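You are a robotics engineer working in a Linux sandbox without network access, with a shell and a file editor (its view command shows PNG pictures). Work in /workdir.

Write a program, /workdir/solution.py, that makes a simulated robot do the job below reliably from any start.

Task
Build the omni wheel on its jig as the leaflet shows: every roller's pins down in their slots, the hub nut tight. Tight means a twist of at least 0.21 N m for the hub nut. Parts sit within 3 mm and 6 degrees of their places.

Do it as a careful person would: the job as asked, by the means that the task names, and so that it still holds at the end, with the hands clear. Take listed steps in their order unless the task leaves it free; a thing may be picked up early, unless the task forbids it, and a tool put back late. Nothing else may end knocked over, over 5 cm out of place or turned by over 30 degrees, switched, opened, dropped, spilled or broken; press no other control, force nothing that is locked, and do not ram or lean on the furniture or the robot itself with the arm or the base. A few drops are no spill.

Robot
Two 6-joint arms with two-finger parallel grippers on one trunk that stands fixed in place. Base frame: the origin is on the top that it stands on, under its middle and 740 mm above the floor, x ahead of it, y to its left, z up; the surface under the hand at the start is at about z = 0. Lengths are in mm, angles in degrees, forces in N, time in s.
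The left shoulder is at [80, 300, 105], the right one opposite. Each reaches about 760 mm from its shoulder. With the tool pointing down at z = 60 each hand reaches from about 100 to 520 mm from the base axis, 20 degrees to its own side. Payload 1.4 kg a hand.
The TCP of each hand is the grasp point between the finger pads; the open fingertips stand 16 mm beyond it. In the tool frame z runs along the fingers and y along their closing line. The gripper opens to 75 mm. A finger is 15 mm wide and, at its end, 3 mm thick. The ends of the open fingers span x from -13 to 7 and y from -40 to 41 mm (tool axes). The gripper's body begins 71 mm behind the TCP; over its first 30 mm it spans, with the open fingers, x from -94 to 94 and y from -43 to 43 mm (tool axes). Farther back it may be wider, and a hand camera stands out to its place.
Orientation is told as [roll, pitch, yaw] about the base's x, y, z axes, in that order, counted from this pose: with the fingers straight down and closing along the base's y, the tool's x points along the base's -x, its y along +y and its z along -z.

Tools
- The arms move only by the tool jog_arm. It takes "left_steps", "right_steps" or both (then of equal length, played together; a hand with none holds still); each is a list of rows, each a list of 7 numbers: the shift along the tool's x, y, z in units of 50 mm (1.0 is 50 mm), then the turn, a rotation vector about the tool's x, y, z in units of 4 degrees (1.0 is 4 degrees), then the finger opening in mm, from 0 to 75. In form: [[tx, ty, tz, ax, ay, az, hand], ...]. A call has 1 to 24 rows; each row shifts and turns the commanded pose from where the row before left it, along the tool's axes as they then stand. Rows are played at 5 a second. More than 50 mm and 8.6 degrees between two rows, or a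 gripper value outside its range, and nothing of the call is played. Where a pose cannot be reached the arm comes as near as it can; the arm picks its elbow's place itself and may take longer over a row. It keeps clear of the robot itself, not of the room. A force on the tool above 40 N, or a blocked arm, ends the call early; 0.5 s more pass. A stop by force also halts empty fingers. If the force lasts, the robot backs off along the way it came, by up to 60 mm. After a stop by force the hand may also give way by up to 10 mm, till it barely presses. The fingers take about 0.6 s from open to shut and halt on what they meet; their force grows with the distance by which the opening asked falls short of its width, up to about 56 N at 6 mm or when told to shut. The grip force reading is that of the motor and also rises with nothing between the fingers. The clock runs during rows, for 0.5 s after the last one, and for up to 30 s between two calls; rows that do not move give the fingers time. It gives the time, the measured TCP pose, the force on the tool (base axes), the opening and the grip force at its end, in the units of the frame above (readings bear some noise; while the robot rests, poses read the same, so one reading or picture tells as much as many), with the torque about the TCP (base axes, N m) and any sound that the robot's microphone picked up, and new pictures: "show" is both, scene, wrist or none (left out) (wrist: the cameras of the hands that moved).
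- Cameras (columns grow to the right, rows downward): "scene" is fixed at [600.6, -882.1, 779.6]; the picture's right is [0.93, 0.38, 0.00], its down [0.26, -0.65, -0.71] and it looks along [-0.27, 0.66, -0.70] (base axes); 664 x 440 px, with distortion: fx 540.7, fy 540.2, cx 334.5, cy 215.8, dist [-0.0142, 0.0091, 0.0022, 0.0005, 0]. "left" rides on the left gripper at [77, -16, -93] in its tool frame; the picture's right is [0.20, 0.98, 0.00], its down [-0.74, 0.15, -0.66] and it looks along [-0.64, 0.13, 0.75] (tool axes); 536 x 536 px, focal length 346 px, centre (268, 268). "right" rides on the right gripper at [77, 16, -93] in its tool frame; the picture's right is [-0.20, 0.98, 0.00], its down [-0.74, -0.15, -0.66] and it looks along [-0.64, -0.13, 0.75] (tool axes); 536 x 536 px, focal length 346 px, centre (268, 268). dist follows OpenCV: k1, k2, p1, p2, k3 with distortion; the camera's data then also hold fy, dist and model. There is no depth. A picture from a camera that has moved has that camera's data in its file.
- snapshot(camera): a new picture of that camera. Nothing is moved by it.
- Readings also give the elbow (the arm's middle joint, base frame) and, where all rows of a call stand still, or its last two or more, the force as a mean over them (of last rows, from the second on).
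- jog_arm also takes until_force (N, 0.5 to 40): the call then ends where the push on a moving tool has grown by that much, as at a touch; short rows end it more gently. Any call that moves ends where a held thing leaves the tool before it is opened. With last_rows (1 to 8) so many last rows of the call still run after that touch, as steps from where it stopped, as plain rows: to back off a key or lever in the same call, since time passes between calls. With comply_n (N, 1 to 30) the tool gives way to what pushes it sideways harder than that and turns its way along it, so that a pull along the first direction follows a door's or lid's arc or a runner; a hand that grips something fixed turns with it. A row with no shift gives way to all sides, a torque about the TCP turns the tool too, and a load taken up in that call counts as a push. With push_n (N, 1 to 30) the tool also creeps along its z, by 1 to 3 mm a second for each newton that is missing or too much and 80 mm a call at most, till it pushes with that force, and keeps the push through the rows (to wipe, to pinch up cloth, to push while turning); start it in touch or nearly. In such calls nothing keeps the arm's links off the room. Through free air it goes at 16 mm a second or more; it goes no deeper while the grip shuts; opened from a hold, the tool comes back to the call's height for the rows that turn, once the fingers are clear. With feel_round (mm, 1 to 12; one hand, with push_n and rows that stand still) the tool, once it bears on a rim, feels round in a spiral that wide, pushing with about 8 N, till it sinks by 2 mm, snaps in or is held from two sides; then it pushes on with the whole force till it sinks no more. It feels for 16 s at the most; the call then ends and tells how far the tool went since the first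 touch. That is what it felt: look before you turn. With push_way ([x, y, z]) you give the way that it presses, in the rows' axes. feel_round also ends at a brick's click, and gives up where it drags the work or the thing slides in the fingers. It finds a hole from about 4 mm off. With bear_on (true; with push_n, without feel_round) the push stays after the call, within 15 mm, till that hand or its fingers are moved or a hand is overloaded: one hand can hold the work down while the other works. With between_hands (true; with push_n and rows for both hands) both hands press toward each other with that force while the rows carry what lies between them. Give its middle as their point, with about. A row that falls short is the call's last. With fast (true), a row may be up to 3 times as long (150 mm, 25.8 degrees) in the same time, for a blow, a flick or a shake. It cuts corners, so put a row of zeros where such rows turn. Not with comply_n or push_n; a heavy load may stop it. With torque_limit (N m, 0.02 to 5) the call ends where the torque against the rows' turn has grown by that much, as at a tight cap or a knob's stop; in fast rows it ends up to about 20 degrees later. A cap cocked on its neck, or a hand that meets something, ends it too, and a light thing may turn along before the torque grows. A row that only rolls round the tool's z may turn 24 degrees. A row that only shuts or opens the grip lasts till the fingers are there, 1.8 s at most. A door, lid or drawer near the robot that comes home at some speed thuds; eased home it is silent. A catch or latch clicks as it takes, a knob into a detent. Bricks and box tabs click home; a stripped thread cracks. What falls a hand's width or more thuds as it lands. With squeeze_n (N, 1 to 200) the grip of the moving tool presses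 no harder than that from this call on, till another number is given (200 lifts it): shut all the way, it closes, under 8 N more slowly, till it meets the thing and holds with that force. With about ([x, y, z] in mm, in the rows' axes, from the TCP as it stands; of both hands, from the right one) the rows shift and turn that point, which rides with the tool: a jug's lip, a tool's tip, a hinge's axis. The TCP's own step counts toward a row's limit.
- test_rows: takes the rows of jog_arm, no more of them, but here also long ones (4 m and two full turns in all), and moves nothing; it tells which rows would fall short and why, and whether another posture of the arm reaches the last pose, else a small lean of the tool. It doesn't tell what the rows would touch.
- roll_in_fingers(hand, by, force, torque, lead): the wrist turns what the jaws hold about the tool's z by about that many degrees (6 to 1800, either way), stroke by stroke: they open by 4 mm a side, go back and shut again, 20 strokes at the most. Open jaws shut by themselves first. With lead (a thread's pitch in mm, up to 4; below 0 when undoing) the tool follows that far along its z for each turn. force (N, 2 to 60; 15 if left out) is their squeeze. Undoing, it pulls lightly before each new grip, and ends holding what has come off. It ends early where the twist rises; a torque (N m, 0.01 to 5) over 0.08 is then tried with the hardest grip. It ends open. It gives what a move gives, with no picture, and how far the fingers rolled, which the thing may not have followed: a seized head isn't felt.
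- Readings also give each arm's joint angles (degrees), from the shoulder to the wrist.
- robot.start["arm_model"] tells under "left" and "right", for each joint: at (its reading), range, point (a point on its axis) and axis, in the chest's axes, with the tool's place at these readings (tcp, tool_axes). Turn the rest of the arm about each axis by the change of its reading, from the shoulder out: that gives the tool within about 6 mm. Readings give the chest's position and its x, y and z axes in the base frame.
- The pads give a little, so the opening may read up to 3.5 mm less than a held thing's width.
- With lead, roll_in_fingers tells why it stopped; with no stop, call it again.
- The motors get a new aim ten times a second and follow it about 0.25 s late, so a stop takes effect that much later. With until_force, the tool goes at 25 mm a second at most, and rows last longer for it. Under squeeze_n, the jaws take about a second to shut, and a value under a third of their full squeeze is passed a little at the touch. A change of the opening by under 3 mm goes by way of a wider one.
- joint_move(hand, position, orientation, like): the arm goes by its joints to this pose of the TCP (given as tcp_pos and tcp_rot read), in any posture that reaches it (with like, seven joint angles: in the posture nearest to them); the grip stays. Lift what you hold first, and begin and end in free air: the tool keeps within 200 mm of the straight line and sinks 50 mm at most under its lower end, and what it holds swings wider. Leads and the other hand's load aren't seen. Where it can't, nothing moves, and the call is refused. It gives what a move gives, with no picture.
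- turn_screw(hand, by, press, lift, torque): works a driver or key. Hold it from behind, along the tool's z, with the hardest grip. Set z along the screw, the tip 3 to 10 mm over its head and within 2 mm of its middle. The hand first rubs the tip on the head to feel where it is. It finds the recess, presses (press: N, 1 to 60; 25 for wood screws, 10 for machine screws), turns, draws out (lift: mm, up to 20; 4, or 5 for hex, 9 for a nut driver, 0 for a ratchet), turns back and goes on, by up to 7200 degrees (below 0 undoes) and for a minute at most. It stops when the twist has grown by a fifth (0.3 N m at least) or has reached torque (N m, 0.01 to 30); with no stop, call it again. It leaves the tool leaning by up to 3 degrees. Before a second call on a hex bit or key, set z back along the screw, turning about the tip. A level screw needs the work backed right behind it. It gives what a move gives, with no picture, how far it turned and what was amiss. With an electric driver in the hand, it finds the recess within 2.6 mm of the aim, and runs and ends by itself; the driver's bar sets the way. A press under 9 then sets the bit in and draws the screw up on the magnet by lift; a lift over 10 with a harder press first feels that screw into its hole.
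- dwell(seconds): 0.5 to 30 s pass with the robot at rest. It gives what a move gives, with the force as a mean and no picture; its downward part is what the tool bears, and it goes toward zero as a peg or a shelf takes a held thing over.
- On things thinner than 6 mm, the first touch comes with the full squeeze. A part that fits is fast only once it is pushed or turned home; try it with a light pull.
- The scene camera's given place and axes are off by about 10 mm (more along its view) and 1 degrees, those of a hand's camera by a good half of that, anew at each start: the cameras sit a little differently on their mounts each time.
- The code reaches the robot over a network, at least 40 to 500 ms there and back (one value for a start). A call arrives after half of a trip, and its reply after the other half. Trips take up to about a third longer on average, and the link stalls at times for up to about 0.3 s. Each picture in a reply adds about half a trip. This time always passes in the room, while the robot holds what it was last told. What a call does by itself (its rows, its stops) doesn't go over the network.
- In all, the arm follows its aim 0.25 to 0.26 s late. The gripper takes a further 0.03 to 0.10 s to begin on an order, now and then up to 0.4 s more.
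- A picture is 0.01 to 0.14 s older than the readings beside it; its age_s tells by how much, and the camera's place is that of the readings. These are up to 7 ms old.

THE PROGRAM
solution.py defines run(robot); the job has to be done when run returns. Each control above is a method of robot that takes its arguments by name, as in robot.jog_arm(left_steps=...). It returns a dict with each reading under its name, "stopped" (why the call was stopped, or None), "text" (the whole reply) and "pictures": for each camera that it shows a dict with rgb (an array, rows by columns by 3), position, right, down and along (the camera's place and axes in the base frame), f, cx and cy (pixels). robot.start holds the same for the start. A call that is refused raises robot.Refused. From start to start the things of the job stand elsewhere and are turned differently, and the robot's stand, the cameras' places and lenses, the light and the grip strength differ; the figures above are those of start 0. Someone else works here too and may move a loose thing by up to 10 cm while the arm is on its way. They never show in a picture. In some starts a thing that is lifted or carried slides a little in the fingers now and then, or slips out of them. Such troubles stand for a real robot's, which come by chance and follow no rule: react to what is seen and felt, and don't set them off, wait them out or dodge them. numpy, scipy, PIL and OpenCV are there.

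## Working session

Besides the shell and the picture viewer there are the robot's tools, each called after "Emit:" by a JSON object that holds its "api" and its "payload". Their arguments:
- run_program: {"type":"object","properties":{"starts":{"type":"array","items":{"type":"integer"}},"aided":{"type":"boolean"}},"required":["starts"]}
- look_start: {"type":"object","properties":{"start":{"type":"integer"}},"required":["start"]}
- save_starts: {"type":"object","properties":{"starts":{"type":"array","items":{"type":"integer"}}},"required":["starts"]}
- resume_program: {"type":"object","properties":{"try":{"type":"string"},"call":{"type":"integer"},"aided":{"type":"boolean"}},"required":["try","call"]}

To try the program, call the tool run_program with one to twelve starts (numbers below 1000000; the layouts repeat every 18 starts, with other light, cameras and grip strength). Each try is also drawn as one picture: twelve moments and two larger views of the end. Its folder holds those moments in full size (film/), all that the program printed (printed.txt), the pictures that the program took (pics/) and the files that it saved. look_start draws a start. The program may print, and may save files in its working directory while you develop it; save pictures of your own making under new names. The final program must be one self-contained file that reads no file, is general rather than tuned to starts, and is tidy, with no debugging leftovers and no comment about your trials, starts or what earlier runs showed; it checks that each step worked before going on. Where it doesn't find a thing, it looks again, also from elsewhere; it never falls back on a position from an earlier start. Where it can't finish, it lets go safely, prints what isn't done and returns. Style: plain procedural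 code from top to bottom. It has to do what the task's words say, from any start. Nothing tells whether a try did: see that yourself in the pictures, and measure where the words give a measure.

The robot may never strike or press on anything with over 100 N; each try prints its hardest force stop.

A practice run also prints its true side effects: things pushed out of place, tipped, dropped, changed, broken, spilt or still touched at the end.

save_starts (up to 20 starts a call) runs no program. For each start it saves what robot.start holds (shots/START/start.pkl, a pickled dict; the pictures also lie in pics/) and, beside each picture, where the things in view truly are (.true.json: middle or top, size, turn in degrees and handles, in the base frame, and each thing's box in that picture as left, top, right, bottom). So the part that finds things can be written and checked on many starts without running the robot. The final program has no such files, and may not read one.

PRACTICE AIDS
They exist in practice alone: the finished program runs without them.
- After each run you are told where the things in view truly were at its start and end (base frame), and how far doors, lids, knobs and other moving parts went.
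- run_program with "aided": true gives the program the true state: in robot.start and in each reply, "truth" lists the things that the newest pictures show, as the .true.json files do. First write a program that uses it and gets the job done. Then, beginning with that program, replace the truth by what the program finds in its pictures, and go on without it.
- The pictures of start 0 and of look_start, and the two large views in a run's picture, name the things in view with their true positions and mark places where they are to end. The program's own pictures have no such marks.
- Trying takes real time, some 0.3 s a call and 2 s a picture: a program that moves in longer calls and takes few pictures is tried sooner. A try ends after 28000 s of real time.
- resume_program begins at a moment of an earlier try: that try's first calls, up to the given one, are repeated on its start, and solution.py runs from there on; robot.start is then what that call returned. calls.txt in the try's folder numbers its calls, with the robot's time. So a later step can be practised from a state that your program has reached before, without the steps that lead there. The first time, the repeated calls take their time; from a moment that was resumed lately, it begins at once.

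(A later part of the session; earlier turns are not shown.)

```bash
cd /workdir; cat src/g_job.py
```

```text
# ---------------------------------------------------------------- taking and putting

def see_loose(view, thing):
    """Measures a loose thing that the hand has come to. Tells whether it is about where it was."""
    before = thing['pose']
    if thing['kind'] == 'roller':
        pose, share = fit_roller(view, before, [8, 8, 6, 0.1, 6 if on_wheel(before) else 0.3, 10], (20, 12, 8, 5, 3))
        sketch(view, pose, roller_outline(view), f'r{share:.2f}')  #DBG
        pose = pose if share > 0.7 else None
    else:
        pose = fit_shape(view, thing['kind'], before)
    if pose is None:
        thing['sure'] = False
        scan(view, (thing['kind'],))
        return False
    if thing['kind'] == 'roller' and in_holder(before):
        moved = shift(*(pose - before)[:2, 3], 0)
        WORLD['cradles'] = [moved @ cradle if in_row(before, cradle) else cradle for cradle in WORLD['cradles']]
        for other in WORLD['loose']:
            if other['kind'] == 'roller' and in_row(before, other['pose']):
                other['pose'] = moved @ other['pose']
    thing['pose'] = pose
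    return apart(pose, before) < 16 and abs(heading(inverse(before) @ pose)) < 12


def holding(hand):
    return ARM[hand]['held'] is not None and ARM[hand]['opening'] > min(WIDTH[ARM[hand]['held']['kind']] - 7, 15)


def see_held(view, bare=True):
    """Measures how the hand holds its load. Tells whether it could."""
    held = ARM[view['hand']]['held']
    guess = view['tool'] @ held['pose']
    if held['kind'] == 'roller':
        pose, share = fit_roller(view, guess, [2, 1, 2, 0.1, 2, 2], (), bare)
        if share < 0.85:
            fits = [fit_roller(view, guess @ turn(1, pitch), [4, 1.5, 4, 0.1, 6, 2], (14, 9, 5, 3), bare) for pitch in (0, 15, -15)]
            pose, share = max([(pose, share + 0.05)] + fits, key=lambda f: f[1])
        sketch(view, pose, roller_outline(view, bare), f'held {share:.2f}')  #DBG
        pose = upright(pose, -view['tool'][:3, 2]) if share > 0.6 else None
    else:
        pose = fit_shape(view, held['kind'], guess)
    if pose is not None:
        held['pose'] = inverse(view['tool']) @ pose
    return pose is not None


def settle_on(robot, hand, target, point, tolerance, rounds=3):
    """Trims the posture, by the readings, until a frame on the tool is at the target."""
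    for _ in range(rounds):
        miss = to_step(inverse(target) @ tool_now(hand) @ point)
        if np.hypot(*miss[:2]) < tolerance and abs(miss[2]) < 1.6 * tolerance and abs(miss[5]) < 2 * tolerance:
            return
        glide(robot, hand, [solve(hand, target, point, SHOULDER_AND_WRIST if abs(miss[2]) > tolerance else WRIST)])


def let_go(robot, hand, loose=True):
    """Opens the fingers and draws back along them. What they held is then to be looked for there."""
    held = ARM[hand]['held']
    if loose:
        pose = level(tool_now(hand) @ held['pose'], BARREL * (held['kind'] == 'roller'))
        WORLD['loose'].append({'kind': held['kind'], 'pose': pose, 'sure': False, 'failed': 0})
    set_grip(robot, hand, max(WIDTH[held['kind']], ARM[hand]['opening']) + 7, 3)
    ARM[hand]['held'] = None
    move(robot, hand, tool_now(hand) @ shift(0, 0, -28))


def approach(robot, hand, thing, tool, opening, back, over):
    """Brings the tool near a pose at a thing: so far back along the fingers and so far over it.

    Gives that pose as the thing is seen from there, or None.
    """
    grip = inverse(resting(thing)) @ tool
    hovers = posture_for(hand, shift(0, 0, over) @ tool @ shift(0, 0, -np.arange(44 - over // 2, 20, -4)))
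    thing['failed'] += 1
    if not travel(robot, hand, hovers[np.argmax(slack(hand, hovers) > 2)], opening):
        return None
    for nearer in (True, False):
        if not see_loose(look(robot, hand), thing):
            log('take: not where it was')  #DBG
            return None
        goal = (thing['pose'] if lean(thing['pose']) > 7 else level(thing['pose'], thing['pose'][2, 3])) @ grip
        log('take', thing['kind'], to_step(inverse(goal) @ tool_now(hand)), 'at', thing['pose'][:3, 3], thing['pose'][2, :3])  #DBG
        if nearer:
            move(robot, hand, shift(0, 0, over) @ goal @ shift(0, 0, -back))
    return goal


def close_in(robot, hand, goal):
    """Brings the fingertips the last bit of the way."""
    pinch = shift(*(goal @ [0, 0, 11, 1])[:3])
    if np.linalg.norm((goal - tool_now(hand))[:3, 3]) > 12:
        move(robot, hand, goal)
    settle_on(robot, hand, pinch, inverse(goal) @ pinch, 0.9, 4)
    log('take settled', to_step(inverse(pinch) @ tool_now(hand) @ inverse(goal) @ pinch), posture_now(hand))  #DBG


def take(robot, hand, thing, hold):
    """Picks a thing up. Tells whether the hand now holds it."""
    kind, arm = thing['kind'], ARM[hand]
    held = holds(kind)[0][hold]
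    tools, cost = (a[hold] for a in take_costs(hand, thing))
    if not np.isfinite(cost.min()):
        return False
    spare, back, over = (8, 20, 0) if kind == 'roller' else (16, 0, 8)
    goal = approach(robot, hand, thing, tools[cost.argmin()], WIDTH[kind] + spare, back, over)
    if goal is None:
        return False
    close_in(robot, hand, goal)
    set_grip(robot, hand, 0, squeeze_n=SQUEEZE[kind])
    WORLD['loose'] = [t for t in WORLD['loose'] if t is not thing]
    arm['held'], goal = {'kind': kind, 'pose': held}, tool_now(hand)
    if holding(hand):
        move(robot, hand, shift(0, 0, put_rise(kind, thing['pose'])) @ goal)
    if holding(hand) and see_held(look(robot, hand)):
        log('held', arm['opening'], to_step(inverse(held) @ arm['held']['pose']))  #DBG
        arm['held']['from'] = goal @ arm['held']['pose']
        return True
    log('take: not held', arm['opening'])  #DBG
    if holding(hand):
        move(robot, hand, goal, touch=True)
    let_go(robot, hand)
    return False


def draw_nearer(robot, thing):
    """Slides a thing that is too far to take towards an arm. Seen from afar, it may seem farther than it is."""
    plan = plan_pull(thing, 0) or plan_pull(thing, 12) or plan_pull(thing, 24)
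    if plan is None:
        raise RuntimeError(f"the {NAMES[thing['kind']]} is out of reach")
    (hand, tool, pull), pinched = plan, thing['kind'] in ('middle', 'cover')
    prepare(robot, hand)
    goal = approach(robot, hand, thing, tool, PINCH_OPENING if pinched else 1, 20, 0 if pinched else 14)
    if goal is None:
        return
    if pinched:
        close_in(robot, hand, goal)
        set_grip(robot, hand, 0, squeeze_n=20)
        goal = tool_now(hand)
    else:
        move(robot, hand, shift(0, 0, 14) @ goal)
        goal = shift(0, 0, -3) @ goal
        move(robot, hand, goal, touch=True)
    look(robot, hand)  #DBG
    glide(robot, hand, along(hand, shift(*np.outer(pull[:3, 3], np.linspace(0.1, 1, 16))) @ goal), touch=True)
    look(robot, hand)  #DBG
    log('pulled', to_step(inverse(pull @ goal) @ tool_now(hand)), ARM[hand]['opening'], ARM[hand]['force'])  #DBG
    if pinched:
        set_grip(robot, hand, PINCH_OPENING, 3)
    move(robot, hand, shift(0, 0, 30) @ tool_now(hand))
    thing.update(pose=pull @ thing['pose'], sure=False, failed=0)


def carry_over(robot, hand, place):
    """Carries the load to above a place. Gives the turn with which it will go there, or None."""
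    held = ARM[hand]['held']
    tools, cost = (a[0] for a in put_costs(hand, held['kind'], place, held['pose'][None]))
    for k in np.argsort(cost)[:3]:
        above = shift(0, 0, put_rise(held['kind'], place)) @ tools[k]
        if np.isfinite(cost[k]) and holding(hand) and travel(robot, hand, posture_for(hand, above)) and holding(hand):
            return spins(held['kind'])[0][k]
    return None


def set_down(robot, hand, places):
    """Lays the load at the first of these places that the hand can bring it to, or else back where it was taken."""
    held = ARM[hand]['held']
    for place in places:
        spin = carry_over(robot, hand, place)
        if spin is not None:
            place = place @ spin
            break
    else:
        place = held['from']
        above = posture_for(hand, shift(0, 0, put_rise(held['kind'], place)) @ place @ inverse(held['pose']))
        if holding(hand) and not (slack(hand, above) > 0 and travel(robot, hand, above)) and holding(hand):
            raise RuntimeError(f"the {NAMES[held['kind']]} cannot be laid down")
    if holding(hand):
        settle_on(robot, hand, shift(0, 0, put_rise(held['kind'], place)) @ place, held['pose'], 1)
        see_held(look(robot, hand))
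        move(robot, hand, shift(0, 0, -2) @ place @ inverse(held['pose']), shake=TREMOR, touch=True)
        look(robot, hand)  #DBG
    let_go(robot, hand)
    look(robot, hand)  #DBG


def put_aside(robot, hand):
    """Lays a load that could not be mounted on the bench, or a roller back in its holder, to be taken anew."""
    held, places = ARM[hand]['held'], []
    log('PUT ASIDE', holding(hand))  #DBG
    if holding(hand):
        move(robot, hand, shift(0, 0, max(put_rise(held['kind'], tool_now(hand) @ held['pose']), 10)) @ tool_now(hand))
    if holding(hand) and not (held['kind'] == 'roller' and in_holder(held['from'])):
        places = sorted(bare_spots(held['kind']), key=lambda place: put_costs(hand, held['kind'], place, held['pose'][None])[1].min())
    set_down(robot, hand, places[:6])


def fetch(robot, kind, slots, later=()):
    """Takes a thing that suits one of the slots, leaving those that the later slots need.

    Gives the hand and the slot's index, or None if it has to be tried again.
    """
    things = find_loose(robot, kind)
    things = [thing for thing in things if on_wheel(thing['pose'])] or things
    costs = transfer_costs(things, [WORLD['wheel'] @ slot for slot in [*slots, *later]], things[0] if len(things) == 1 else None)
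    best = costs.min((2, 3))
    due = np.arange(best.shape[1]) < len(slots)
    pairs = zip(*linear_sum_assignment(np.minimum(best, 200) * (1 + 0.1 * due) - 1000 * due))
    row, index = min((pair for pair in pairs if pair[1] < len(slots)), key=lambda pair: best[pair])
    thing, costs, spots = things[row], costs[row, index] - 8 * things[row]['failed'], None
    log('PLAN', kind, costs.min(), thing['pose'][:3, 3], index)  #DBG
    easiest = min(take_costs(hand, thing)[1].min() for hand in HANDS)
    far = min(np.linalg.norm(thing['pose'][:2, 3] - BASE[hand]) for hand in HANDS) > 580
    if far and easiest > 2 * AWKWARD and not in_holder(thing['pose']):
        return draw_nearer(robot, thing)
    if costs.min() > AWKWARD * (4 if kind == 'roller' else 1):     # on the bare bench a roller may roll away
        survey(robot, ())
        places = bare_spots(kind)
        if places:
            first = transfer_costs([dict(thing, failed=0)], places, thing)[0]
            second = transfer_costs([dict(thing, pose=place, failed=0) for place in places], [WORLD['wheel'] @ slots[index]], thing)[:, 0]
            total = first.min((1, 2)) + second.min((1, 2))
            log('RELAY', total.min(), places[total.argmin()][:3, 3])  #DBG
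            if total.min() < costs.min() - 4:
                costs, spots = first[total.argmin()], [places[k] for k in np.argsort(total)[:6]]
    if not np.isfinite(costs.min()):
        log('NOPLAN')  #DBG
        for other in WORLD['loose']:
            if apart(other['pose'], thing['pose']) < 110:
                other.update(sure=False, failed=0)
        WORLD['cradles'] = [cradle for cradle in WORLD['cradles'] if not 10 < apart(cradle, thing['pose']) < 110]
        return None
    side, hold = np.unravel_index(costs.argmin(), costs.shape)
    hand = HANDS[side]
    prepare(robot, hand)
    if not take(robot, hand, thing, hold):
        return None
    if spots is not None:
        return set_down(robot, hand, spots)
    return hand, index


# ---------------------------------------------------------------- mounting

NUDGES = np.array([[0, 0], [0.7, 0], [-0.7, 0], [0, 0.7], [0, -0.7], [1.3, 0], [-1.3, 0]])


def measure(robot, hand, slot, bare=True):
    """Looks at the load and the wheel. Gives the load's target, its frame on the tool and how far it is off."""
    view, held = look(robot, hand), ARM[hand]['held']
    see_held(view, bare)
    load = view['tool'] @ held['pose']
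    if held['kind'] in ('roller', 'nut') or load[2, 3] > slot[2, 3] + 22:     # lower down a plate hides the wheel
        see_wheel(view, [(held['kind'], load)] * (held['kind'] != 'roller'))
    target = WORLD['last seen'] @ slot
    if held['kind'] == 'roller':
        load = upright(load, target[:3, 2])
    miss = to_step(inverse(target) @ load)
    log('   miss', miss, 'held', to_step(held['pose'])[:3], 'wheel', to_step(WORLD['last seen']), ARM[hand]['force'], ARM[hand]['opening'])  #DBG
    return target, inverse(view['tool']) @ load, miss


def line_up(robot, hand, slot, height, tolerance):
    """Brings the load to this height right above its slot. Gives the last measurement, or None."""
    for tries_left in range(6, -1, -1):
        if not holding(hand):
            return None
        target, point, miss = measure(robot, hand, slot)
        goal = target @ shift(0, 0, height)
        if WORLD['seen by'] != hand:
            return None
        if not tries_left:
            break
        if abs(miss[2] - height) > 5 or np.hypot(*miss[:2]) > 6 or np.hypot(*miss[3:5]) > 2.5:
            move(robot, hand, goal @ inverse(point))
        elif abs(miss[2] - height) > 2:
            glide(robot, hand, [solve(hand, goal, point, SHOULDER_AND_WRIST)], shake=TREMOR)
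        elif np.hypot(*miss[:2]) > tolerance or abs(miss[5]) > 2 * tolerance:
            glide(robot, hand, [solve(hand, goal, point, WRIST)], shake=TREMOR)
        else:
            break
    return (target, point, miss) if np.hypot(*miss[:2]) < 3 else None


def sink(robot, hand, slot, sight, height, limit):
    """Lowers the load to this height. Gives the last measurement, or None if it stays above the limit."""
    for wiggle in (1, 1.5, 2)[:2 if height else 3]:
        target, point, miss = sight
        goal = target @ shift(0, 0, height - wiggle + (height > 0))
        way = straight(hand, goal @ inverse(point), 6) if miss[2] - height > 12 else [solve(hand, goal, point, SHOULDER_AND_WRIST)]
        glide(robot, hand, way, shake=TREMOR * wiggle, touch=True)
        log('  sink', height, wiggle)  #DBG
        if not holding(hand):
            break
        sight = measure(robot, hand, slot, bare=False)
        if sight[2][2] < (limit if height or wiggle > 1 else 2.2):
            return sight
    return None


def descent(kind, slot):
    """The stages of a load's way down: height and tolerance for lining up, the heights to sink to with their limits, the nudges."""
    if kind == 'roller':
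        return [(15.5, 0.5, [(7, 10.5), (0, 4)], shift(NUDGES[:, 0], 0.6 * NUDGES[:, 1], 0))]
    tip, step = SHAFT_TOP - slot[2, 3], SHAFT_STEP - slot[2, 3]
    if kind == 'nut':
        return [(tip + 4, 0.4, [(tip - 4.5, tip - 2), (THREAD_START, THREAD_START + 4)], shift(*0.7 * NUDGES.T, 0))]
    onto_shaft = [(tip - 10, tip - 5)] + [(step - 4, step - 1)] * (kind == 'middle')
    return [(tip + 4, 0.8, onto_shaft, shift(*NUDGES.T, 0)), (11, 0.6, [(0, 2.2)], turn(2, NUDGES[:, 0] + NUDGES[:, 1] / 2))]


def mount(robot, hand, slot):
    """Lowers the load onto its place on the wheel and lets go. What does not go down is laid aside."""
    kind = ARM[hand]['held']['kind']
    spin = carry_over(robot, hand, WORLD['wheel'] @ slot)
    if spin is None:
        return put_aside(robot, hand)
    slot, WORLD['seen by'] = slot @ turn(2, heading(spin)), None
    for clear, tolerance, heights, nudges in descent(kind, slot):
        for nudge in nudges:
            log(' line up', clear, to_step(nudge))  #DBG
            sight = line_up(robot, hand, slot @ nudge, clear, tolerance)
            for height, limit in heights:
                sight = sight and sink(robot, hand, slot @ nudge if height else slot, sight, height, limit)
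            if sight or not holding(hand) or WORLD['seen by'] is None:
                break
        if not sight:
            return put_aside(robot, hand)
    let_go(robot, hand, loose=False)
    return True


def fill_layer(robot, layer):
    """Lays rollers into the five pairs of slots, until a look at the whole wheel shows all of them down."""
    for _ in range(24):
        empty = [k for k in range(5) if (layer, k) not in WORLD['seated']]
        strays = [t for t in WORLD['loose'] if t['kind'] == 'roller' and t['sure'] and on_wheel(t['pose']) and t['pose'][2, 3] > JIG_TOP]
        if not empty and not strays:
            return
        checkpoint(robot, f'roller{layer}{5 - len(empty)}')  #DBG
        fetched = fetch(robot, 'roller', [seat(layer, k) for k in empty or [0]], [seat(1, k) for k in range(5 - 5 * layer)])
        if fetched and not empty:
            put_aside(robot, fetched[0])
        elif fetched:
            hand, k = fetched[0], empty[fetched[1]]
            view = mount(robot, hand, seat(layer, k)) and look(robot, hand)
            seated = view and see_wheel(view) is not None and roller_is_seated(view, seat(layer, k))
            if seated:
                WORLD['seated'].append((layer, k))
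            if not seated or len(empty) == 1:
                check_rollers(robot)
    raise RuntimeError('the rollers do not go down into their slots')


def add_part(robot, kind):
    """Sets a plate or the nut onto the shaft. Tells whether it is in its place."""
    for _ in range(8):
        checkpoint(robot, kind)  #DBG
        fetched = fetch(robot, kind, [PLACES[kind]])
        if fetched:
            mount(robot, fetched[0], PLACES[kind])
            if check_part(robot, fetched[0], kind):
                WORLD['loose'] = [thing for thing in WORLD['loose'] if thing['kind'] != kind]
                return True
            if not any(thing['kind'] == kind and thing['sure'] for thing in WORLD['loose']):
                break
    return False


# ---------------------------------------------------------------- the nut

TWIST = 0.33              # N m to be read at rest: well over the 0.21 asked for, as the reading bears friction
TWIST = 0.62  #DBG


def nut_height(robot, hand, guess):
    """How far above the cover the nut sits on the shaft, or None."""
    view = look(robot, hand)
    place = PLACES['nut'] @ shift(0, 0, guess)
    wheel = see_wheel(view, [('nut', WORLD['last seen'] @ place)])
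    pose = None if wheel is None else fit_shape(view, 'nut', wheel @ place)
    log('nut', true('hub nut'), None if wheel is None else to_step(wheel))  #DBG
    return (inverse(wheel @ PLACES['nut']) @ pose)[2, 3] if is_in_place('nut', pose) else None


def twist(hand, nut):
    """The torque, in N m, with which the hand turns the nut clockwise."""
    lever = (tool_now(hand) - nut)[:3, 3] / 1000
    return (ARM[hand]['torque'] + np.cross(lever, ARM[hand]['force']))[2]


def pull_tight(robot, hand, nut, hold):
    """Turns the gripped nut on in small steps. Gives the greatest twist that was read."""
    most = 0
    for angle in range(4, 41, 4):
        if not glide(robot, hand, along(hand, nut @ shift(0, 0, -1.5) @ turn(2, [-angle]) @ inverse(hold)), touch=True):
            break
        most = max(most, twist(hand, nut))
        log('  twist', angle, twist(hand, nut), heading(inverse(nut) @ tool_now(hand) @ hold), ARM[hand]['opening'])  #DBG
        if most > TWIST or (angle >= 12 and most < 0.09):
            break
    return most


def tighten_nut(robot):
    """Runs the nut down stroke by stroke and pulls it tight. Gives the twist that was read."""
    checkpoint(robot, 'tighten')  #DBG
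    thing = {'kind': 'nut', 'pose': WORLD['wheel'] @ PLACES['nut'] @ shift(0, 0, THREAD_START), 'sure': True, 'failed': 0}
    WORLD['loose'].append(thing)
    hand, hold, first, span = plan_strokes(thing)
    log('strokes', hand, to_step(hold), first, span)  #DBG
    prepare(robot, hand)
    slot, angles = PLACES['nut'] @ turn(2, first), np.linspace(0, span, int(span / 7.5) + 2)
    strokes = along(hand, WORLD['wheel'] @ slot @ turn(2, -angles) @ inverse(hold))
    park(robot, OTHER[hand], sum((arm_solids(hand, posture) for posture in strokes[::4]), []))
    hover = WORLD['wheel'] @ slot @ shift(0, 0, THREAD_START) @ inverse(hold) @ shift(0, 0, -28)
    if span < 24 or not travel(robot, hand, posture_for(hand, hover), STROKE_OPENING):
        raise RuntimeError('there is no room to turn the nut')
    height, press, drift, snug, unseen = THREAD_START, 1.5, None, False, 0
    for _ in range(int(3600 / span) + 12):
        seen = nut_height(robot, hand, height)
        unseen = unseen + 1 if seen is None else 0
        if unseen > 3:
            break
        if seen is not None:
            press, height = (min(press + 0.5, 4) if seen > height - 0.15 and seen > 2 else 1.5), seen
        wheel = WORLD['last seen']
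        nut = level(wheel @ slot, (wheel @ slot)[2, 3] + height)
        if np.linalg.norm((tool_now(hand) @ hold - nut)[:3, 3]) > 6:
            move(robot, hand, nut @ inverse(hold))
        settle_on(robot, hand, nut, hold, 1.2, 2)
        set_grip(robot, hand, 0, squeeze_n=200 if snug else 35)
        log('regrip', to_step(inverse(nut) @ tool_now(hand) @ hold), ARM[hand]['opening'])  #DBG
        ARM[hand]['held'] = {'kind': 'nut', 'pose': hold}
        poses = shift(*np.outer(np.zeros(3) if drift is None else drift, angles / span)) @ nut @ turn(2, -angles) @ inverse(hold)
        gripped = 25 < ARM[hand]['opening'] < 32
        if gripped and snug:
            reached = pull_tight(robot, hand, nut, hold)
            if reached > TWIST and height < 1.5:
                let_go(robot, hand, loose=False)
                return reached
            if reached > TWIST:     # it binds before it is down: ease it back
                glide(robot, hand, along(hand, nut @ turn(2, [0, 6, 12]) @ inverse(hold)), touch=True)
            snug = reached > 0.12
        elif gripped:
            snug = not glide(robot, hand, along(hand, shift(0, 0, -press) @ poses[1:]), touch=True, torque_limit=0.15)
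            log('turned', snug, twist(hand, nut), ARM[hand]['opening'], to_step(inverse(nut) @ tool_now(hand) @ hold))  #DBG
            snug = snug or twist(hand, nut) > 0.15
        set_grip(robot, hand, STROKE_OPENING, 3)
        ARM[hand]['held'] = None
        step = np.abs((poses - tool_now(hand))[:, :3, :3]).sum((1, 2)).argmin()
        if drift is None and step == len(poses) - 1 and nut_height(robot, hand, height) is not None:
            drift = ((WORLD['last seen'] - wheel) @ [0, 0, JIG_TOP, 1])[:3]
        glide(robot, hand, along(hand, poses[max(step - 1, 0)::-1]))
    move(robot, hand, tool_now(hand) @ shift(0, 0, -28))
    raise RuntimeError('the nut does not get tight')


# ---------------------------------------------------------------- the job

def set_up(robot):
    """Reads the start, finds each hand's camera on its mount and the leaflet, and lifts the hands."""
    start, scene = robot.start, robot.start['pictures']['scene']
    WORLD.update({'leaflet': None, 'wheel': None, 'seen by': None, 'stage': 'hub', 'seated': [], 'loose': [], 'cradles': [],
                  'edges': {}, 'gain': colour_gain(scene), 'scene_fix': np.eye(4), 'camera': np.array(scene['position'], float)})
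    for hand in HANDS:
        ARM[hand] = {'offset': np.zeros(6), 'grip': 75.0, 'held': None, 'parked': False, 'calibrated': False}
    note(start)
    for hand in HANDS:
        picture, arm = start['pictures'][hand], ARM[hand]
        arm['gain'] = colour_gain(picture)
        arm['eye'], _ = find_eye(make_view(picture, arm['gain'], camera_pose(picture)), read_pose(start, hand), arm['opening'])
        take_aim(start, hand)
    WORLD['leaflet'] = find_leaflet(scene_view(scene))[1]
    for hand in HANDS:
        glide(robot, hand, [raised(hand, posture_now(hand), 175)])


def add_layer(robot, layer, plate):
    """Five rollers and the plate over them. If the plate does not go down, the rollers are checked again."""
    for _ in range(4):
        fill_layer(robot, layer)
        if add_part(robot, plate):
            WORLD['stage'] = plate
            return
        check_rollers(robot)
    raise RuntimeError(f'the {NAMES[plate]} does not go down')


def build(robot):
    set_up(robot)
    find_wheel(robot)
    add_layer(robot, 0, 'middle')
    add_layer(robot, 1, 'cover')
    if not any(add_part(robot, 'nut') for _ in range(4)):
        raise RuntimeError('the nut does not go onto the shaft')
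    return tighten_nut(robot)


def withdraw(robot, hand):
    """Lays down what the hand may still hold and folds the arm away."""
    held = ARM[hand]['held']
    try:
        if held is not None and 'from' in held:
            put_aside(robot, hand)
        elif held is not None:
            let_go(robot, hand)
        park(robot, hand)
    except (RuntimeError, robot.Refused) as trouble:
        print(f'The {hand} hand stays where it is: {trouble}.')


def run(robot):
    try:
        print(f'The wheel is built; the nut took a twist of {build(robot):.2f} N m.')
    except Exception as trouble:
        import traceback; log('TROUBLE', traceback.format_exc())  #DBG
        plates = {'hub': 'both plates', 'middle': 'the cover plate', 'cover': 'no plate'}[WORLD.get('stage', 'hub')]
        print(f"Not finished: {trouble}. Still to mount: {10 - len(WORLD.get('seated', []))} rollers and {plates}; the nut is not tight.")
    for hand in HANDS:
        withdraw(robot, hand)
```

```bash
cd /workdir/w; cat ed.py; echo ------; cat t19.py; echo ------; cat dry.py; echo ------; cat t38.py; echo -----; cat rl.py; echo ----; cat st1.py; nproc
```

```text
def sub(f,*pairs):
    p='/workdir/src/'+f;s=open(p).read()
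    for a,b in zip(pairs[::2],pairs[1::2]):
        assert s.count(a)==1,(f,s.count(a),a)
        s=s.replace(a,b)
    open(p,'w').write(s)
def func(f,name,text):
    import re
    p='/workdir/src/'+f;s=open(p).read();a=s.index('def '+name+'(');m=re.search(r'\n\n\n(?=\S)',s[a:]);b=a+m.end() if m else len(s)
    open(p,'w').write(s[:a]+(text.strip('\n')+('\n\n\n' if m else '\n') if text else '')+s[b:])
------
from dev import *
import os;os.chdir('/tmp')
globals().update(g:=load())
def world(s):
    st=start(s);T=truth(s);WORLD['seen by']=None;WORLD.update(leaflet=None,wheel=None,stage='hub',seated=[],loose=[],cradles=[],edges={},camera=st['pictures']['scene']['position'],gain=colour_gain(st['pictures']['scene']),scene_fix=np.eye(4))
    for h in HANDS:
        p=st['pictures'][h];ARM[h]=dict(offset=np.zeros(6),held=None,eye=inverse(read_pose(st,h))@camera_pose(p),parked=False,grip=75.,calibrated=True);take_aim(st,h)
    note(st);WORLD['leaflet']=find_leaflet(scene_view(st['pictures']['scene']))[1]
    for t in T:
        P=shift(*t['centre'][:2],0)@turn(2,t['yaw']);k={'middle spoke plate':'middle','cover plate':'cover','hub nut':'nut','roller':'roller'}.get(t['name'])
        if t['name']=='leaflet': WORLD['leaflet']=P@shift(0,-96.5,0)
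        if t['name']=='wheel hub': WORLD['wheel']=P
        if k=='roller': P=P@turn(2,90);WORLD['cradles'].append(P);P=P@shift(0,0,16)
        if k in('middle','cover'): P=P@turn(2,-36)
        if k and not any(apart(x['pose'],P)<10 for x in WORLD['loose']): WORLD['loose'].append(dict(kind=k,pose=P,sure=True,failed=0))
def fakeglide(robot,h,c,*a,**k): ARM[h]['motors']=c[-1];return True
g['glide']=fakeglide
if __name__=='__main__':
  for s in eval(sys.argv[1]):
    world(s);t=time.time()
    for h in HANDS: ARM[h]['motors']=raised(h,posture_now(h),175)
    for h in HANDS: park(None,h)
    o=f"{s:2d} "
    for kind,stage in (('middle','hub'),('cover','middle'),('nut','cover')):
        WORLD['stage']=stage;th=[x for x in WORLD['loose'] if x['kind']==kind][0]
        easiest=min(take_costs(h,th)[1].min() for h in HANDS);d=min(np.linalg.norm(th['pose'][:2,3]-BASE[h]) for h in HANDS)
        o+=f" | {kind} d{d:.0f} take {easiest:.0f} direct {transfer_costs([th],[WORLD['wheel']@PLACES[kind]],th).min():.0f}"
        if d>600:
            p=plan_pull(th)
            if p is None: o+=' NOPULL'
            else:
                rel=inverse(shift(*th['pose'][:2,3],0)@turn(2,azimuth(p[0],th['pose'][:3,3])))@p[1]
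                o+=f" pull {p[0]} tip {(rel@[0,0,16,1])[:3]} slant {180-lean(rel):.0f} q {posture_for(p[0],p[1]).round()} by {p[2][:2,3]} room {[x.min(1) for x in gaps(p[0],posture_for(p[0],p[1])[None],0,standing_solids(th))]} then {take_costs(p[0],dict(th,pose=p[2]@th['pose']),th)[1].min():.0f}"
        WORLD['loose']=[x for x in WORLD['loose'] if x is not th]
    h,hold,first,span=plan_strokes(None)
    print(o,'| strokes',h,round(180-lean(hold)),span,f'{time.time()-t:.1f}s')
------
# logic dry run: perfect kinematics, stubbed vision
from t19 import *
import traceback
g.update({k:v for k,v in load().items() if k=='xx'})
exec(compile(open('/workdir/src/d_move.py').read(),'d','exec'),g)
class Fake:
    Refused=KeyError
    def __init__(s): s.P={h:tool_at(h,ARM[h]['motors']) for h in HANDS};s.o={h:75. for h in HANDS};s.t=0;s.n=0;s.pics=0;s.turned=0
    def reply(s):
        r={'time':s.t,'stopped':None,'text':''}
        for h in HANDS:
            q=posture_for(h,s.P[h]);a=q*([-1,1,1,1,-1,-1] if h=='left' else 1)+[0,0,0,0,90,0]
            r.update({h+'_tcp_pos':s.P[h][:3,3],h+'_tcp_rot':Rotation.from_matrix((s.P[h]@inverse(DOWN))[:3,:3]).as_euler('xyz',degrees=True),h+'_joint angles':np.insert(a,2,0),h+'_opening':s.o[h],h+'_wrist_force':np.zeros(3),h+'_torque':np.array([0,0,.7*(s.turned>=14)])})
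        return r
    def jog_arm(s,**k):
        s.n+=1;s.turned+='torque_limit' in k
        for h in HANDS:
            for row in k.get(h+'_steps',[]):
                assert np.linalg.norm(row[:3])<=1 and np.linalg.norm(row[3:6])<=2.15 and 0<=row[6]<=75,row
                s.P[h]=s.P[h]@from_step(np.array(row[:6])*[50,50,50,4,4,4]);s.t+=.2;s.o[h]=row[6] if row[6]>0 else 29
        s.t+=.8;return s.reply()
def look(robot,h): robot.pics+=1;return {'hand':h,'tool':tool_now(h)}
def see_wheel(v,screens=()): WORLD['last seen']=WORLD['wheel'];WORLD['seen by']=v['hand'];return WORLD['wheel']
def scan(v,kinds):
    for t in WORLD['loose']: t['sure']=True
def survey(robot,k,elsewhere=False):
    for h in HANDS: g['park'](robot,h)
    WORLD['scene']=scene_view(dict(ST['pictures']['scene']));return WORLD['scene']
def calibrate(robot,h): ARM[h]['calibrated']=True
g.update(look=look,see_wheel=see_wheel,scan=scan,survey=survey,calibrate=calibrate,see_loose=lambda v,t:True,see_held=lambda v,b=True:True,roller_is_seated=lambda v,s:((int(WORLD['stage']=='middle'),) and True),
  find_strays=lambda v,k:[],part_on_wheel=lambda v,k:WORLD['wheel']@PLACES[k],nut_height=lambda r,h,x:(look(r,h),see_wheel({'hand':h}),max(7-.5*r.turned,0))[2],set_up=lambda r:None,find_wheel=lambda r:None)
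L=[];g['log']=lambda *a:L.append(a);g['checkpoint']=lambda *a:None
for s in eval(sys.argv[1]):
    world(s);ST=start(s);L.clear();t=time.time()
    for h in HANDS: ARM[h]['motors']=raised(h,posture_now(h),175);ARM[h]['aim']=ARM[h]['motors'].copy()
    r=Fake();g['_run'](r)
    print(s,f'sim {r.t:.0f}s calls {r.n} pics {r.pics} cpu {time.time()-t:.0f}',' '.join(f"{a[1][0]}{a[2]:.0f}" if a[0]=='PLAN' else f'R{a[1]:.0f}' if a[0]=='RELAY' else 'NOWAY' if a[0]=='travel' else a[0] for a in L if a[0] in('PLAN','RELAY','PUT ASIDE','pulled') or (a[0]=='travel' and a[3]=='no way')))
    for a in L:
        if a[0]=='TROUBLE': print(a[1][-600:])
------
from t32 import *
import glob
def pts(h,q):
    _,_,w,t=links(h,q);return np.vstack([carry(t,np.array([[82,0,-99],[-44,0,-166],[-80,0,-90.]])),carry(w,np.array([[-70,0,65.]]))])
def dist(h,q):
    p=pts(h,q);m=np.c_[13-0.34*np.maximum(p[:,2]-98,0),np.zeros(4)]
    return np.array([np.linalg.norm(p[:,:2]-BASE[h],axis=1),np.linalg.norm(p[:,:2]-BASE[OTHER[h]],axis=1),np.linalg.norm(p[:,:2]-m,axis=1)])
for q in ([-96.0,32.3,74.9,66.8,-6.7,-33.8],[-73.8,59.9,25.6,82.6,4.3,-83.4],[-84.1,56.8,36.5,84.9,0.3,106.0],[-92.5,40.8,69.8,65.8,0.1,51.1]):
    print(dist('left',np.array(q))[1:].ravel(),pts('left',np.array(q))[:,2])
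R=[]
for d in glob.glob('/workdir/runs/01[56]_start*'):
    M,L,S=pickle.load(open(d+'/dbg.pkl','rb'))
    for h,before,prev,goal,got,sh,touch in M:
        if np.abs(goal-got).max()<1.0: R.append(dist(h,got))
R=np.array(R)
for i in range(3):
    for j in range(4): print(i,j,np.sort(R[:,i,j])[:14].round())
-----
from dev import *
import os;os.chdir('/tmp')
globals().update(g:=load())
def run_data(run):
    d='/workdir/runs/'+run.replace(':','_start');M,L,S=pickle.load(open(d+'/dbg.pkl','rb'));return d,{l[0]:l for l in L},S
def view_of(d,L,n):
    _,cam,pic,A,W=L[n];e=WORLD.get('edges',{});import copy
    ARM.clear();ARM.update(copy.deepcopy(A));WORLD.clear();WORLD.update(copy.deepcopy(W));WORLD['edges']=e
    pic=dict(pic,rgb=cv2.imread(f'{d}/v{n:03d}.png')[...,::-1].copy());g['_ST']['n']=n
    return scene_view(pic) if cam=='scene' else hand_view(pic,cam)
def nearest_slot(wheel,load,layer=0):
    c=[seat(layer,k)@turn(2,a) for k in range(5) for a in (0,180)]
    return min(c,key=lambda s:np.abs(to_step(inverse(wheel@s)@load)[[0,1,5]]).sum())
----
import sys,re,glob,numpy as np
np.set_printoptions(suppress=True,precision=1,linewidth=200)
num=lambda s:np.array([float(x) for x in re.findall(r'-?\d+\.\d+|inf',s)])
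for f in sorted(glob.glob(f'/workdir/runs/{sys.argv[1]}_start*/log.txt'),key=lambda f:int(re.findall(r'start(\d+)',f)[0])):
    o=[];plan=None;ev=[];n=0;kind=''
    for l in open(f):
        w=l.split()
        if len(w)<4 or not w[1].startswith('c'): continue
        if w[3]=='PLAN': plan=num(l[l.index('['):]);kind=w[4]
        if w[3]=='take' and ' at ' in l and plan is not None:
            d=np.linalg.norm(num(l.split(' at ')[1])[:2]-plan[:2]);plan=None
            if d>8: ev.append(f'{w[2]}moved{d:.0f}')
        if w[3]=='held':
            h=num(l[l.index('['):]);last=None
            if abs(h[2])>3 or abs(h[0])>2.5 or abs(h[4])>6: ev.append(f'{w[2]}held{h[[0,2,4]]}')
            if n: o.append(n)
            n=0
        if w[3]=='miss':
            n+=1;h=num(l.split('held')[1])[:3]
            if last is not None and np.abs(h-last).max()>2: ev.append(f'{w[2]}slid{h-last}')
            last=h
        for k in ('PUT ASIDE','not held','not where','RELAY','no way','pulled','TROUBLE','blocked','force on','left the','out of reach','NOPLAN','crack'):
            if k in l: ev.append(f'{w[2]}:{k}')
        if 'STRAYS' in l and 'array' in l: ev.append(f'{w[2]}:STRAY')
    print(re.findall(r'start(\d+)',f)[0],'looks',o+[n],*ev)
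2
```

```bash
cd /workdir; cat solution.py | tail -60; ls runs; cat w/t41.py w/t42.py
```

```text
        withdraw(robot, hand)
import pickle as _pk, time as _tm, os as _os, copy as _cp  #DBG
MOVES = []; _LOG = []; _SK = {}; _ST = {'calls': 0, 'n': 0}  #DBG
np.set_printoptions(suppress=True, linewidth=200, precision=int(_os.environ.get("PR",1)), floatmode='fixed')  #DBG
def log(*a):  #DBG
    line = f"{WORLD.get('time', 0):6.1f} c{_ST['calls']} p{_ST['n']} " + ' '.join(f'{x:.2f}' if isinstance(x, (float, np.floating)) else str(x) for x in a)  #DBG
    with open('log.txt', 'a') as f: f.write(line + '\n')  #DBG
def sketch(view, pose, outline, tag):  #DBG
    if 'n' not in view: view['n'] = _ST['n']  #DBG
    _SK.setdefault(view['n'], []).append((tag, drawn(view, pose, outline)[1].astype('f2'), pose))  #DBG
class _Watch:  #DBG
    def __init__(s, r): s.r = r; s.start = r.start; s.Refused = r.Refused  #DBG
    def __getattr__(s, name):  #DBG
        def call(**kw):  #DBG
            _ST['calls'] += 1; out = getattr(s.r, name)(**kw)  #DBG
            if name == 'snapshot':  #DBG
                _ST['truth'] = out.get('truth')  #DBG
                _ST['n'] += 1; pic = out['pictures'][kw['camera']]  #DBG
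                cv2.imwrite(f"v{_ST['n']:03d}.png", pic['rgb'][..., ::-1])  #DBG
                _LOG.append((_ST['n'], kw['camera'], {k: v for k, v in pic.items() if k != 'rgb'}, _cp.deepcopy(ARM), _cp.deepcopy({k: v for k, v in WORLD.items() if k not in ('edges', 'scene')})))  #DBG
            return out  #DBG
        return call  #DBG
def true(name): return [(t['centre'], t['yaw']) for t in (_ST.get('truth') or []) if t['name'] == name] if isinstance(_ST.get('truth'), list) else str(_ST.get('truth'))[:300]  #DBG
def watch(robot): return _Watch(robot)  #DBG
def checkpoint(robot, tag):  #DBG
    _ST['tag'] = tag; log('CHECKPOINT', tag, f'cpu {_tm.process_time():.0f}'); _pk.dump((ARM, dict(WORLD, edges={}), _ST), open(f"cp{_ST['calls']}.pkl", 'wb')); dump()  #DBG
def resumed(robot):  #DBG
    if not RESUME: return False  #DBG
    a, w, s = _pk.loads(RESUME); ARM.update(a); WORLD.update(w); _ST.update(s); WORLD['edges'] = {}; WORLD.setdefault('seen by', None); return True  #DBG
def dump(): _pk.dump((MOVES, _LOG, _SK), open('dbg.pkl', 'wb'))  #DBG
def _skip(f, done):  #DBG
    return lambda *a: None if done(*a) else f(*a)  #DBG
_run = run  #DBG
def run(robot):  #DBG
    global set_up, find_wheel, add_layer, add_part  #DBG
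    robot = watch(robot)  #DBG
    if resumed(robot):  #DBG
        set_up = find_wheel = lambda r: None  #DBG
        add_layer = _skip(add_layer, lambda r, l, k: WORLD['stage'] in (k, 'cover'))  #DBG
        if _ST.get('tag') == 'tighten': add_part = lambda r, k: True  #DBG
    try:  #DBG
        _run(robot); checkpoint(robot, 'end')  #DBG
    finally: dump()  #DBG
RESUME = None

def run(robot):
    set_up(robot)
    h='right'
    glide(robot,'left',[np.array([60,-18,110,78,0,0.])])
    def go(*q):
        q=np.array(q,float);t=WORLD['time'];ok=play(robot,h,[q,q,q]);log(ok,round(WORLD['time']-t,1),q,ARM[h]['motors']-q,ARM[h]['force'],ARM[h]['torque']*10,(tool_now(h)-tool_at(h,q))[:3,3])
    go(-17,20,60,70,0,109)
    for w in (60,70,75,80,85,87): go(-17,40,25,w,0,109)
    r=robot.jog_arm(right_steps=[[0,0,0,0,0,0,75]]*3);log(r['text'])
    for e in (30,35,45,60): go(-17,40-(e-25)/2,e,85,0,109)
    for r in (109,80,50,0,-50,-80,-109): go(-17,40,25,85,0,r)
    for s in (30,20,0,50): go(-17,s,25,85,0,-109)
    for e in (30,35,45,60): go(-17,40-(e-25)/2,e,85,0,-109)
    go(-17,40,25,85,0,-109)
    for a in (0,13,30): go(a,40,25,85,0,-109)
002_start0
003_start0
005_start0
006_start0
006_start18
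007_start0
008_start0
008_start1
008_start11
008_start3
009_start0
010_start1
011_start0
012_start0
013_start0
014_start0
015_start1
015_start11
015_start12
015_start14
015_start15
015_start16
015_start2
015_start3
015_start5
015_start6
015_start7
015_start9
016_start21
016_start22
016_start23
016_start25
016_start26
016_start28
016_start29
016_start30
016_start31
016_start33
016_start35
016_start36
017_start26
018_start26
from t32 import *
import glob
n=0
for d in sorted(glob.glob('/workdir/runs/01[456]_start*')):
    M,L,S=pickle.load(open(d+'/dbg.pkl','rb'));c=0
    for h,before,prev,goal,got,sh,touch in M:
        n+=1
        if np.abs(goal-got)[:4].max()>1.9 and not touch and c<4:
            c+=1;print(d[-11:],h[0],'from',prev.round(),'goal',goal.round(),'err',got-goal,'tcp',(tool_at(h,got)-tool_at(h,goal))[:3,3].round())
print(n)
from t32 import *
import glob
for d in sorted(glob.glob('/workdir/runs/01[56]_start*')):
    M,L,S=pickle.load(open(d+'/dbg.pkl','rb'));c=0
    for i,(h,before,prev,goal,got,sh,touch) in enumerate(M):
        e=got-goal
        if e[3]<-1.5 and np.abs(e[:3]).max()<6 and not touch and goal[3]>78:
            l=[l for l in L if l[1]==h and np.allclose(l[3][h]['motors'],got,atol=.05)]
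            print(d[-11:],h[0],'goal',goal.round(),'e4',e[3].round(1),'tcp',tool_at(h,got)[:3,3].round(),*( [l[0][0],l[0][3][h]['force'],l[0][3][h]['torque'],l[0][3][h]['held'] is not None] if l else []),'next',(M[i+1][4]-M[i+1][3]) if i+1<len(M) else '')
G=np.array([np.r_[m[3],m[4][3]-m[3][3]] for d in sorted(glob.glob('/workdir/runs/01[56]_start*')) for m in pickle.load(open(d+'/dbg.pkl','rb'))[0] if m[3][3]>80 and not m[6] and np.abs(m[3]-m[4])[:3].max()<6])
for lo in range(80,90,1):
    g=G[(G[:,3]>=lo)&(G[:,3]<lo+1)]
    if len(g): print(lo,len(g),np.percentile(g[:,6],[0,5,50]))
```

```bash
cd /workdir; cut -c1-230 runs/017_start26/log.txt | head -50; echo; cut -c1-230 runs/018_start26/log.txt | head -60
```

```text
   7.0 c0 p0 STOP stopped in row 8 (left hand): the arm was blocked; the commanded pose is now the measured one [] 75.00 [ 0.3  0.5 -0.5]

   6.6 c0 p0 STOP stopped in row 8 (left hand): the arm was blocked; the commanded pose is now the measured one [] 75.00 [-0.1  1.2 -0.6]
  10.9 c0 p0 True 4.30 [-17.0  20.0  60.0  70.0   0.0 109.0] [ 0.1 -1.1  1.6  0.1 -0.3 -0.5] [-1.7  0.8 -1.4] [0.1 0.1 0.1] [-5.6  3.7 -1.7]
  12.7 c0 p0 True 1.80 [-17.0  40.0  25.0  60.0   0.0 109.0] [ 0.1 -1.8  1.8 -1.9 -0.4 -0.0] [-3.1  0.8 -1.0] [ 0.1 -0.6  0.3] [-2.2  2.8 12.6]
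  14.1 c0 p0 True 1.40 [-17.0  40.0  25.0  70.0   0.0 109.0] [ 0.1 -1.2  1.2 -0.5 -0.0 -0.0] [-2.9  0.7 -1.7] [-0.1 -0.1 -0.2] [-2.5  1.8  4.8]
  15.2 c0 p0 True 1.10 [-17.0  40.0  25.0  75.0   0.0 109.0] [ 0.1  0.4  0.5 -0.2 -0.0 -0.1] [ 1.5 -0.7  1.2] [ 0.0  0.2 -0.3] [ 1.8  0.4 -6.4]
  16.4 c0 p0 True 1.20 [-17.0  40.0  25.0  80.0   0.0 109.0] [ 0.0 -1.7  1.9 -5.2  0.0 -0.1] [-2.4  0.0 -3.0] [-0.4 -1.6  0.1] [ 9.9 -2.9 18.1]
  17.5 c0 p0 True 1.10 [-17.0  40.0  25.0  85.0   0.0 109.0] [ 0.1 -1.0  0.6 -9.5  0.1 -0.1] [-0.9  1.4 -2.7] [-0.8 -2.8  0.0] [26.8 -7.6 29.2]
  18.7 c0 p0 True 1.20 [-17.0  40.0  25.0  87.0   0.0 109.0] [  0.1  -0.8   0.6 -12.2   0.1  -0.1] [-3.1  0.3 -2.7] [-0.9 -3.5  0.2] [ 36.0 -10.4  35.1]
  18.7 c0 p0 time: 19.9
left_tcp_pos: [237.7, 386.4, 173.9]
left_tcp_rot: [-0.6, -12.0, 31.7]
left_wrist_force: [-1.2, 1.1, -0.8]
left_mean force: [-0.52, 0.33, 0.17]
left_torque: [0.03, -0.02, 0.0]
left_opening: 75.0
left_finger_force: 0.1
left_joint angles: [-26.6, -16.4, 0.0, 106.5, 77.9, 90.4, 4.9]
left_elbow: [13.0, 273.4, 358.4]
right_tcp_pos: [597.8, -420.6, 294.4]
right_tcp_rot: [38.9, 12.1, -121.6]
right_wrist_force: [-1.8, 0.6, -2.2]
right_mean force: [-1.87, 0.65, -2.44]
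right_torque: [-0.12, -0.39, -0.01]
right_opening: 75.1
right_finger_force: 0.1
right_joint angles: [-16.9, 39.3, 0.0, 25.5, 74.9, 90.1, 108.9]
right_elbow: [237.2, -353.9, 309.5]
right joints allow a turn about the tool's z of: [0.0, 0.0]
chest position: [-0.1, 0.3, 105.0]
chest axes: [[1.0, 0.0, 0.0], [0.0, 1.0, 0.0], [0.0, 0.0, 1.0]]
stops so far: 1
  21.0 c0 p0 True 2.30 [-17.0  37.5  30.0  85.0   0.0 109.0] [ 0.1  0.9 -1.4 -7.3  0.1 -0.1] [ 2.3 -0.9  1.2] [-0.9 -2.4 -0.1] [28.0 -7.8 17.2]
  22.2 c0 p0 True 1.20 [-17.0  35.0  35.0  85.0   0.0 109.0] [ 0.0  0.5 -0.5 -5.5  0.1 -0.1] [ 2.4 -0.6 -0.1] [-0.6 -1.8  0.2] [20.7 -6.5 10.4]
  23.5 c0 p0 True 1.30 [-17.0  30.0  45.0  85.0   0.0 109.0] [ 0.0  0.4 -0.3 -3.3  0.1 -0.1] [1.3 0.0 1.5] [-0.5 -0.7 -0.2] [13.3 -4.3  4.2]
  24.9 c0 p0 True 1.40 [-17.0  22.5  60.0  85.0   0.0 109.0] [-0.0  0.8 -0.4 -1.6  0.2 -0.2] [ 0.5 -0.2  1.0] [-0.1 -0.2 -0.3] [ 8.1 -3.1 -1.9]
  26.7 c0 p0 True 1.80 [-17.0  40.0  25.0  85.0   0.0 109.0] [ 0.1 -2.2  2.6 -9.2 -0.0  0.1] [-3.4  0.7 -2.3] [-0.7 -2.4 -0.1] [21.6 -5.7 28.4]
  28.4 c0 p0 True 1.70 [-17.0  40.0  25.0  85.0   0.0  80.0] [ 0.1 -0.2  1.8 -9.0 -0.0  0.4] [-0.3  1.1 -1.4] [-0.7 -2.6  0.0] [29.1 -8.0 11.8]
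  30.2 c0 p0 True 1.80 [-17.0  40.0  25.0  85.0   0.0  50.0] [  0.1   1.1   0.4 -12.2   0.0   0.3] [-5.4  1.7 -5.9] [-1.1 -4.8 -0.1] [ 45.8 -13.1  13.5]
  32.5 c0 p0 True 2.30 [-17.0  40.0  25.0  85.0   0.0   0.0] [ 0.1 -0.6  2.7 -8.3  0.0  0.3] [ 1.0 -0.8  0.2] [-0.8 -1.9 -0.1] [27.1 -7.2  5.2]
  34.9 c0 p0 True 2.40 [-17.0  40.0  25.0  85.0   0.0 -50.0] [ 0.1 -0.5  2.7 -8.3  0.0  0.3] [ 0.5  0.0 -0.5] [-0.8 -1.9  0.0] [26.4 -7.1  4.7]
  36.6 c0 p0 True 1.70 [-17.0  40.0  25.0  85.0   0.0 -80.0] [ 0.0 -0.4  2.3 -8.5  0.0  0.4] [ 1.5 -1.1  0.0] [-0.5 -2.3 -0.5] [25.9 -7.8  8.6]
  38.4 c0 p0 True 1.80 [ -17.0   40.0   25.0   85.0    0.0 -109.0] [ 0.1 -1.2  1.7 -9.4  0.0  0.6] [-1.7  0.6 -2.3] [-0.9 -2.5  0.3] [25.3 -7.0 24.6]
  40.0 c0 p0 True 1.60 [ -17.0   30.0   25.0   85.0    0.0 -109.0] [ 0.0  0.2 -0.3 -6.6 -0.1  0.2] [ 1.3 -1.2  0.8] [-0.3 -2.0  0.0] [19.3 -5.5 19.7]
  41.5 c0 p0 True 1.50 [ -17.0   20.0   25.0   85.0    0.0 -109.0] [-0.0  0.4  0.2 -3.5 -0.2  0.2] [ 3.0 -0.8  2.2] [-0.3 -1.2  0.0] [10.8 -2.8  7.5]
  43.5 c0 p0 True 2.00 [ -17.0    0.0   25.0   85.0    0.0 -109.0] [ 0.1  1.0 -1.8  2.1 -0.2  0.2] [-0.1 -0.5  0.9] [ 0.3  0.8 -0.2] [-0.1  1.2 -4.6]
  46.6 c0 p0 True 3.10 [ -17.0   50.0   25.0   85.0    0.0 -109.0] [  0.2  -2.3   3.5 -11.3   0.4   0.2] [-3.9  0.7 -2.9] [-1.4 -3.2  0.1] [31.5 -8.8 23.7]
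  48.2 c0 p0 True 1.60 [ -17.0   37.5   30.0   85.0    0.0 -109.0] [ 0.1 -0.4  2.1 -6.4  0.1  0.2] [ 2.1 -0.9  0.9] [-0.3 -1.6  0.0] [18.6 -5.0  5.7]
  49.4 c0 p0 True 1.20 [ -17.0   35.0   35.0   85.0    0.0 -109.0] [ 0.1  0.4  0.5 -5.3  0.1  0.2] [ 1.6 -0.6  0.3] [-0.4 -1.3  0.0] [18.8 -5.2  5.0]
  50.8 c0 p0 True 1.40 [ -17.0   30.0   45.0   85.0    0.0 -109.0] [ 0.1 -0.1  0.8 -3.2  0.1  0.1] [ 2.8 -1.0  1.7] [ 0.2 -0.8  0.3] [10.2 -2.6  1.9]
  52.2 c0 p0 True 1.40 [ -17.0   22.5   60.0   85.0    0.0 -109.0] [ 0.0  0.5  0.2 -1.5  0.2  0.1] [ 1.3 -0.5 -0.3] [-0.4 -0.5 -0.1] [ 5.9 -2.4 -2.7]
  54.0 c0 p0 True 1.80 [ -17.0   40.0   25.0   85.0    0.0 -109.0] [ 0.1 -2.4  3.6 -8.3  0.0  0.2] [-2.5  0.9 -2.6] [-0.6 -2.2 -0.3] [17.9 -4.5 20.8]
  55.7 c0 p0 True 1.70 [   0.0   40.0   25.0   85.0    0.0 -109.0] [-0.1 -1.8  3.1 -8.6  0.0  0.3] [-0.1  0.7  0.2] [ 0.2 -2.0 -0.4] [21.3 -1.2 18.9]
  57.3 c0 p0 True 1.60 [  13.0   40.0   25.0   85.0    0.0 -109.0] [ 0.0 -1.5  2.6 -8.8  0.1  0.5] [-2.2 -0.6 -1.2] [ 0.8 -2.5 -0.1] [22.5  4.8 20.7]
  59.0 c0 p0 True 1.70 [  30.0   40.0   25.0   85.0    0.0 -109.0] [ 0.0 -0.5  0.5 -7.7  0.1  0.5] [0.8 0.1 0.0] [ 1.4 -1.6  0.3] [20.6 11.5 21.1]
```

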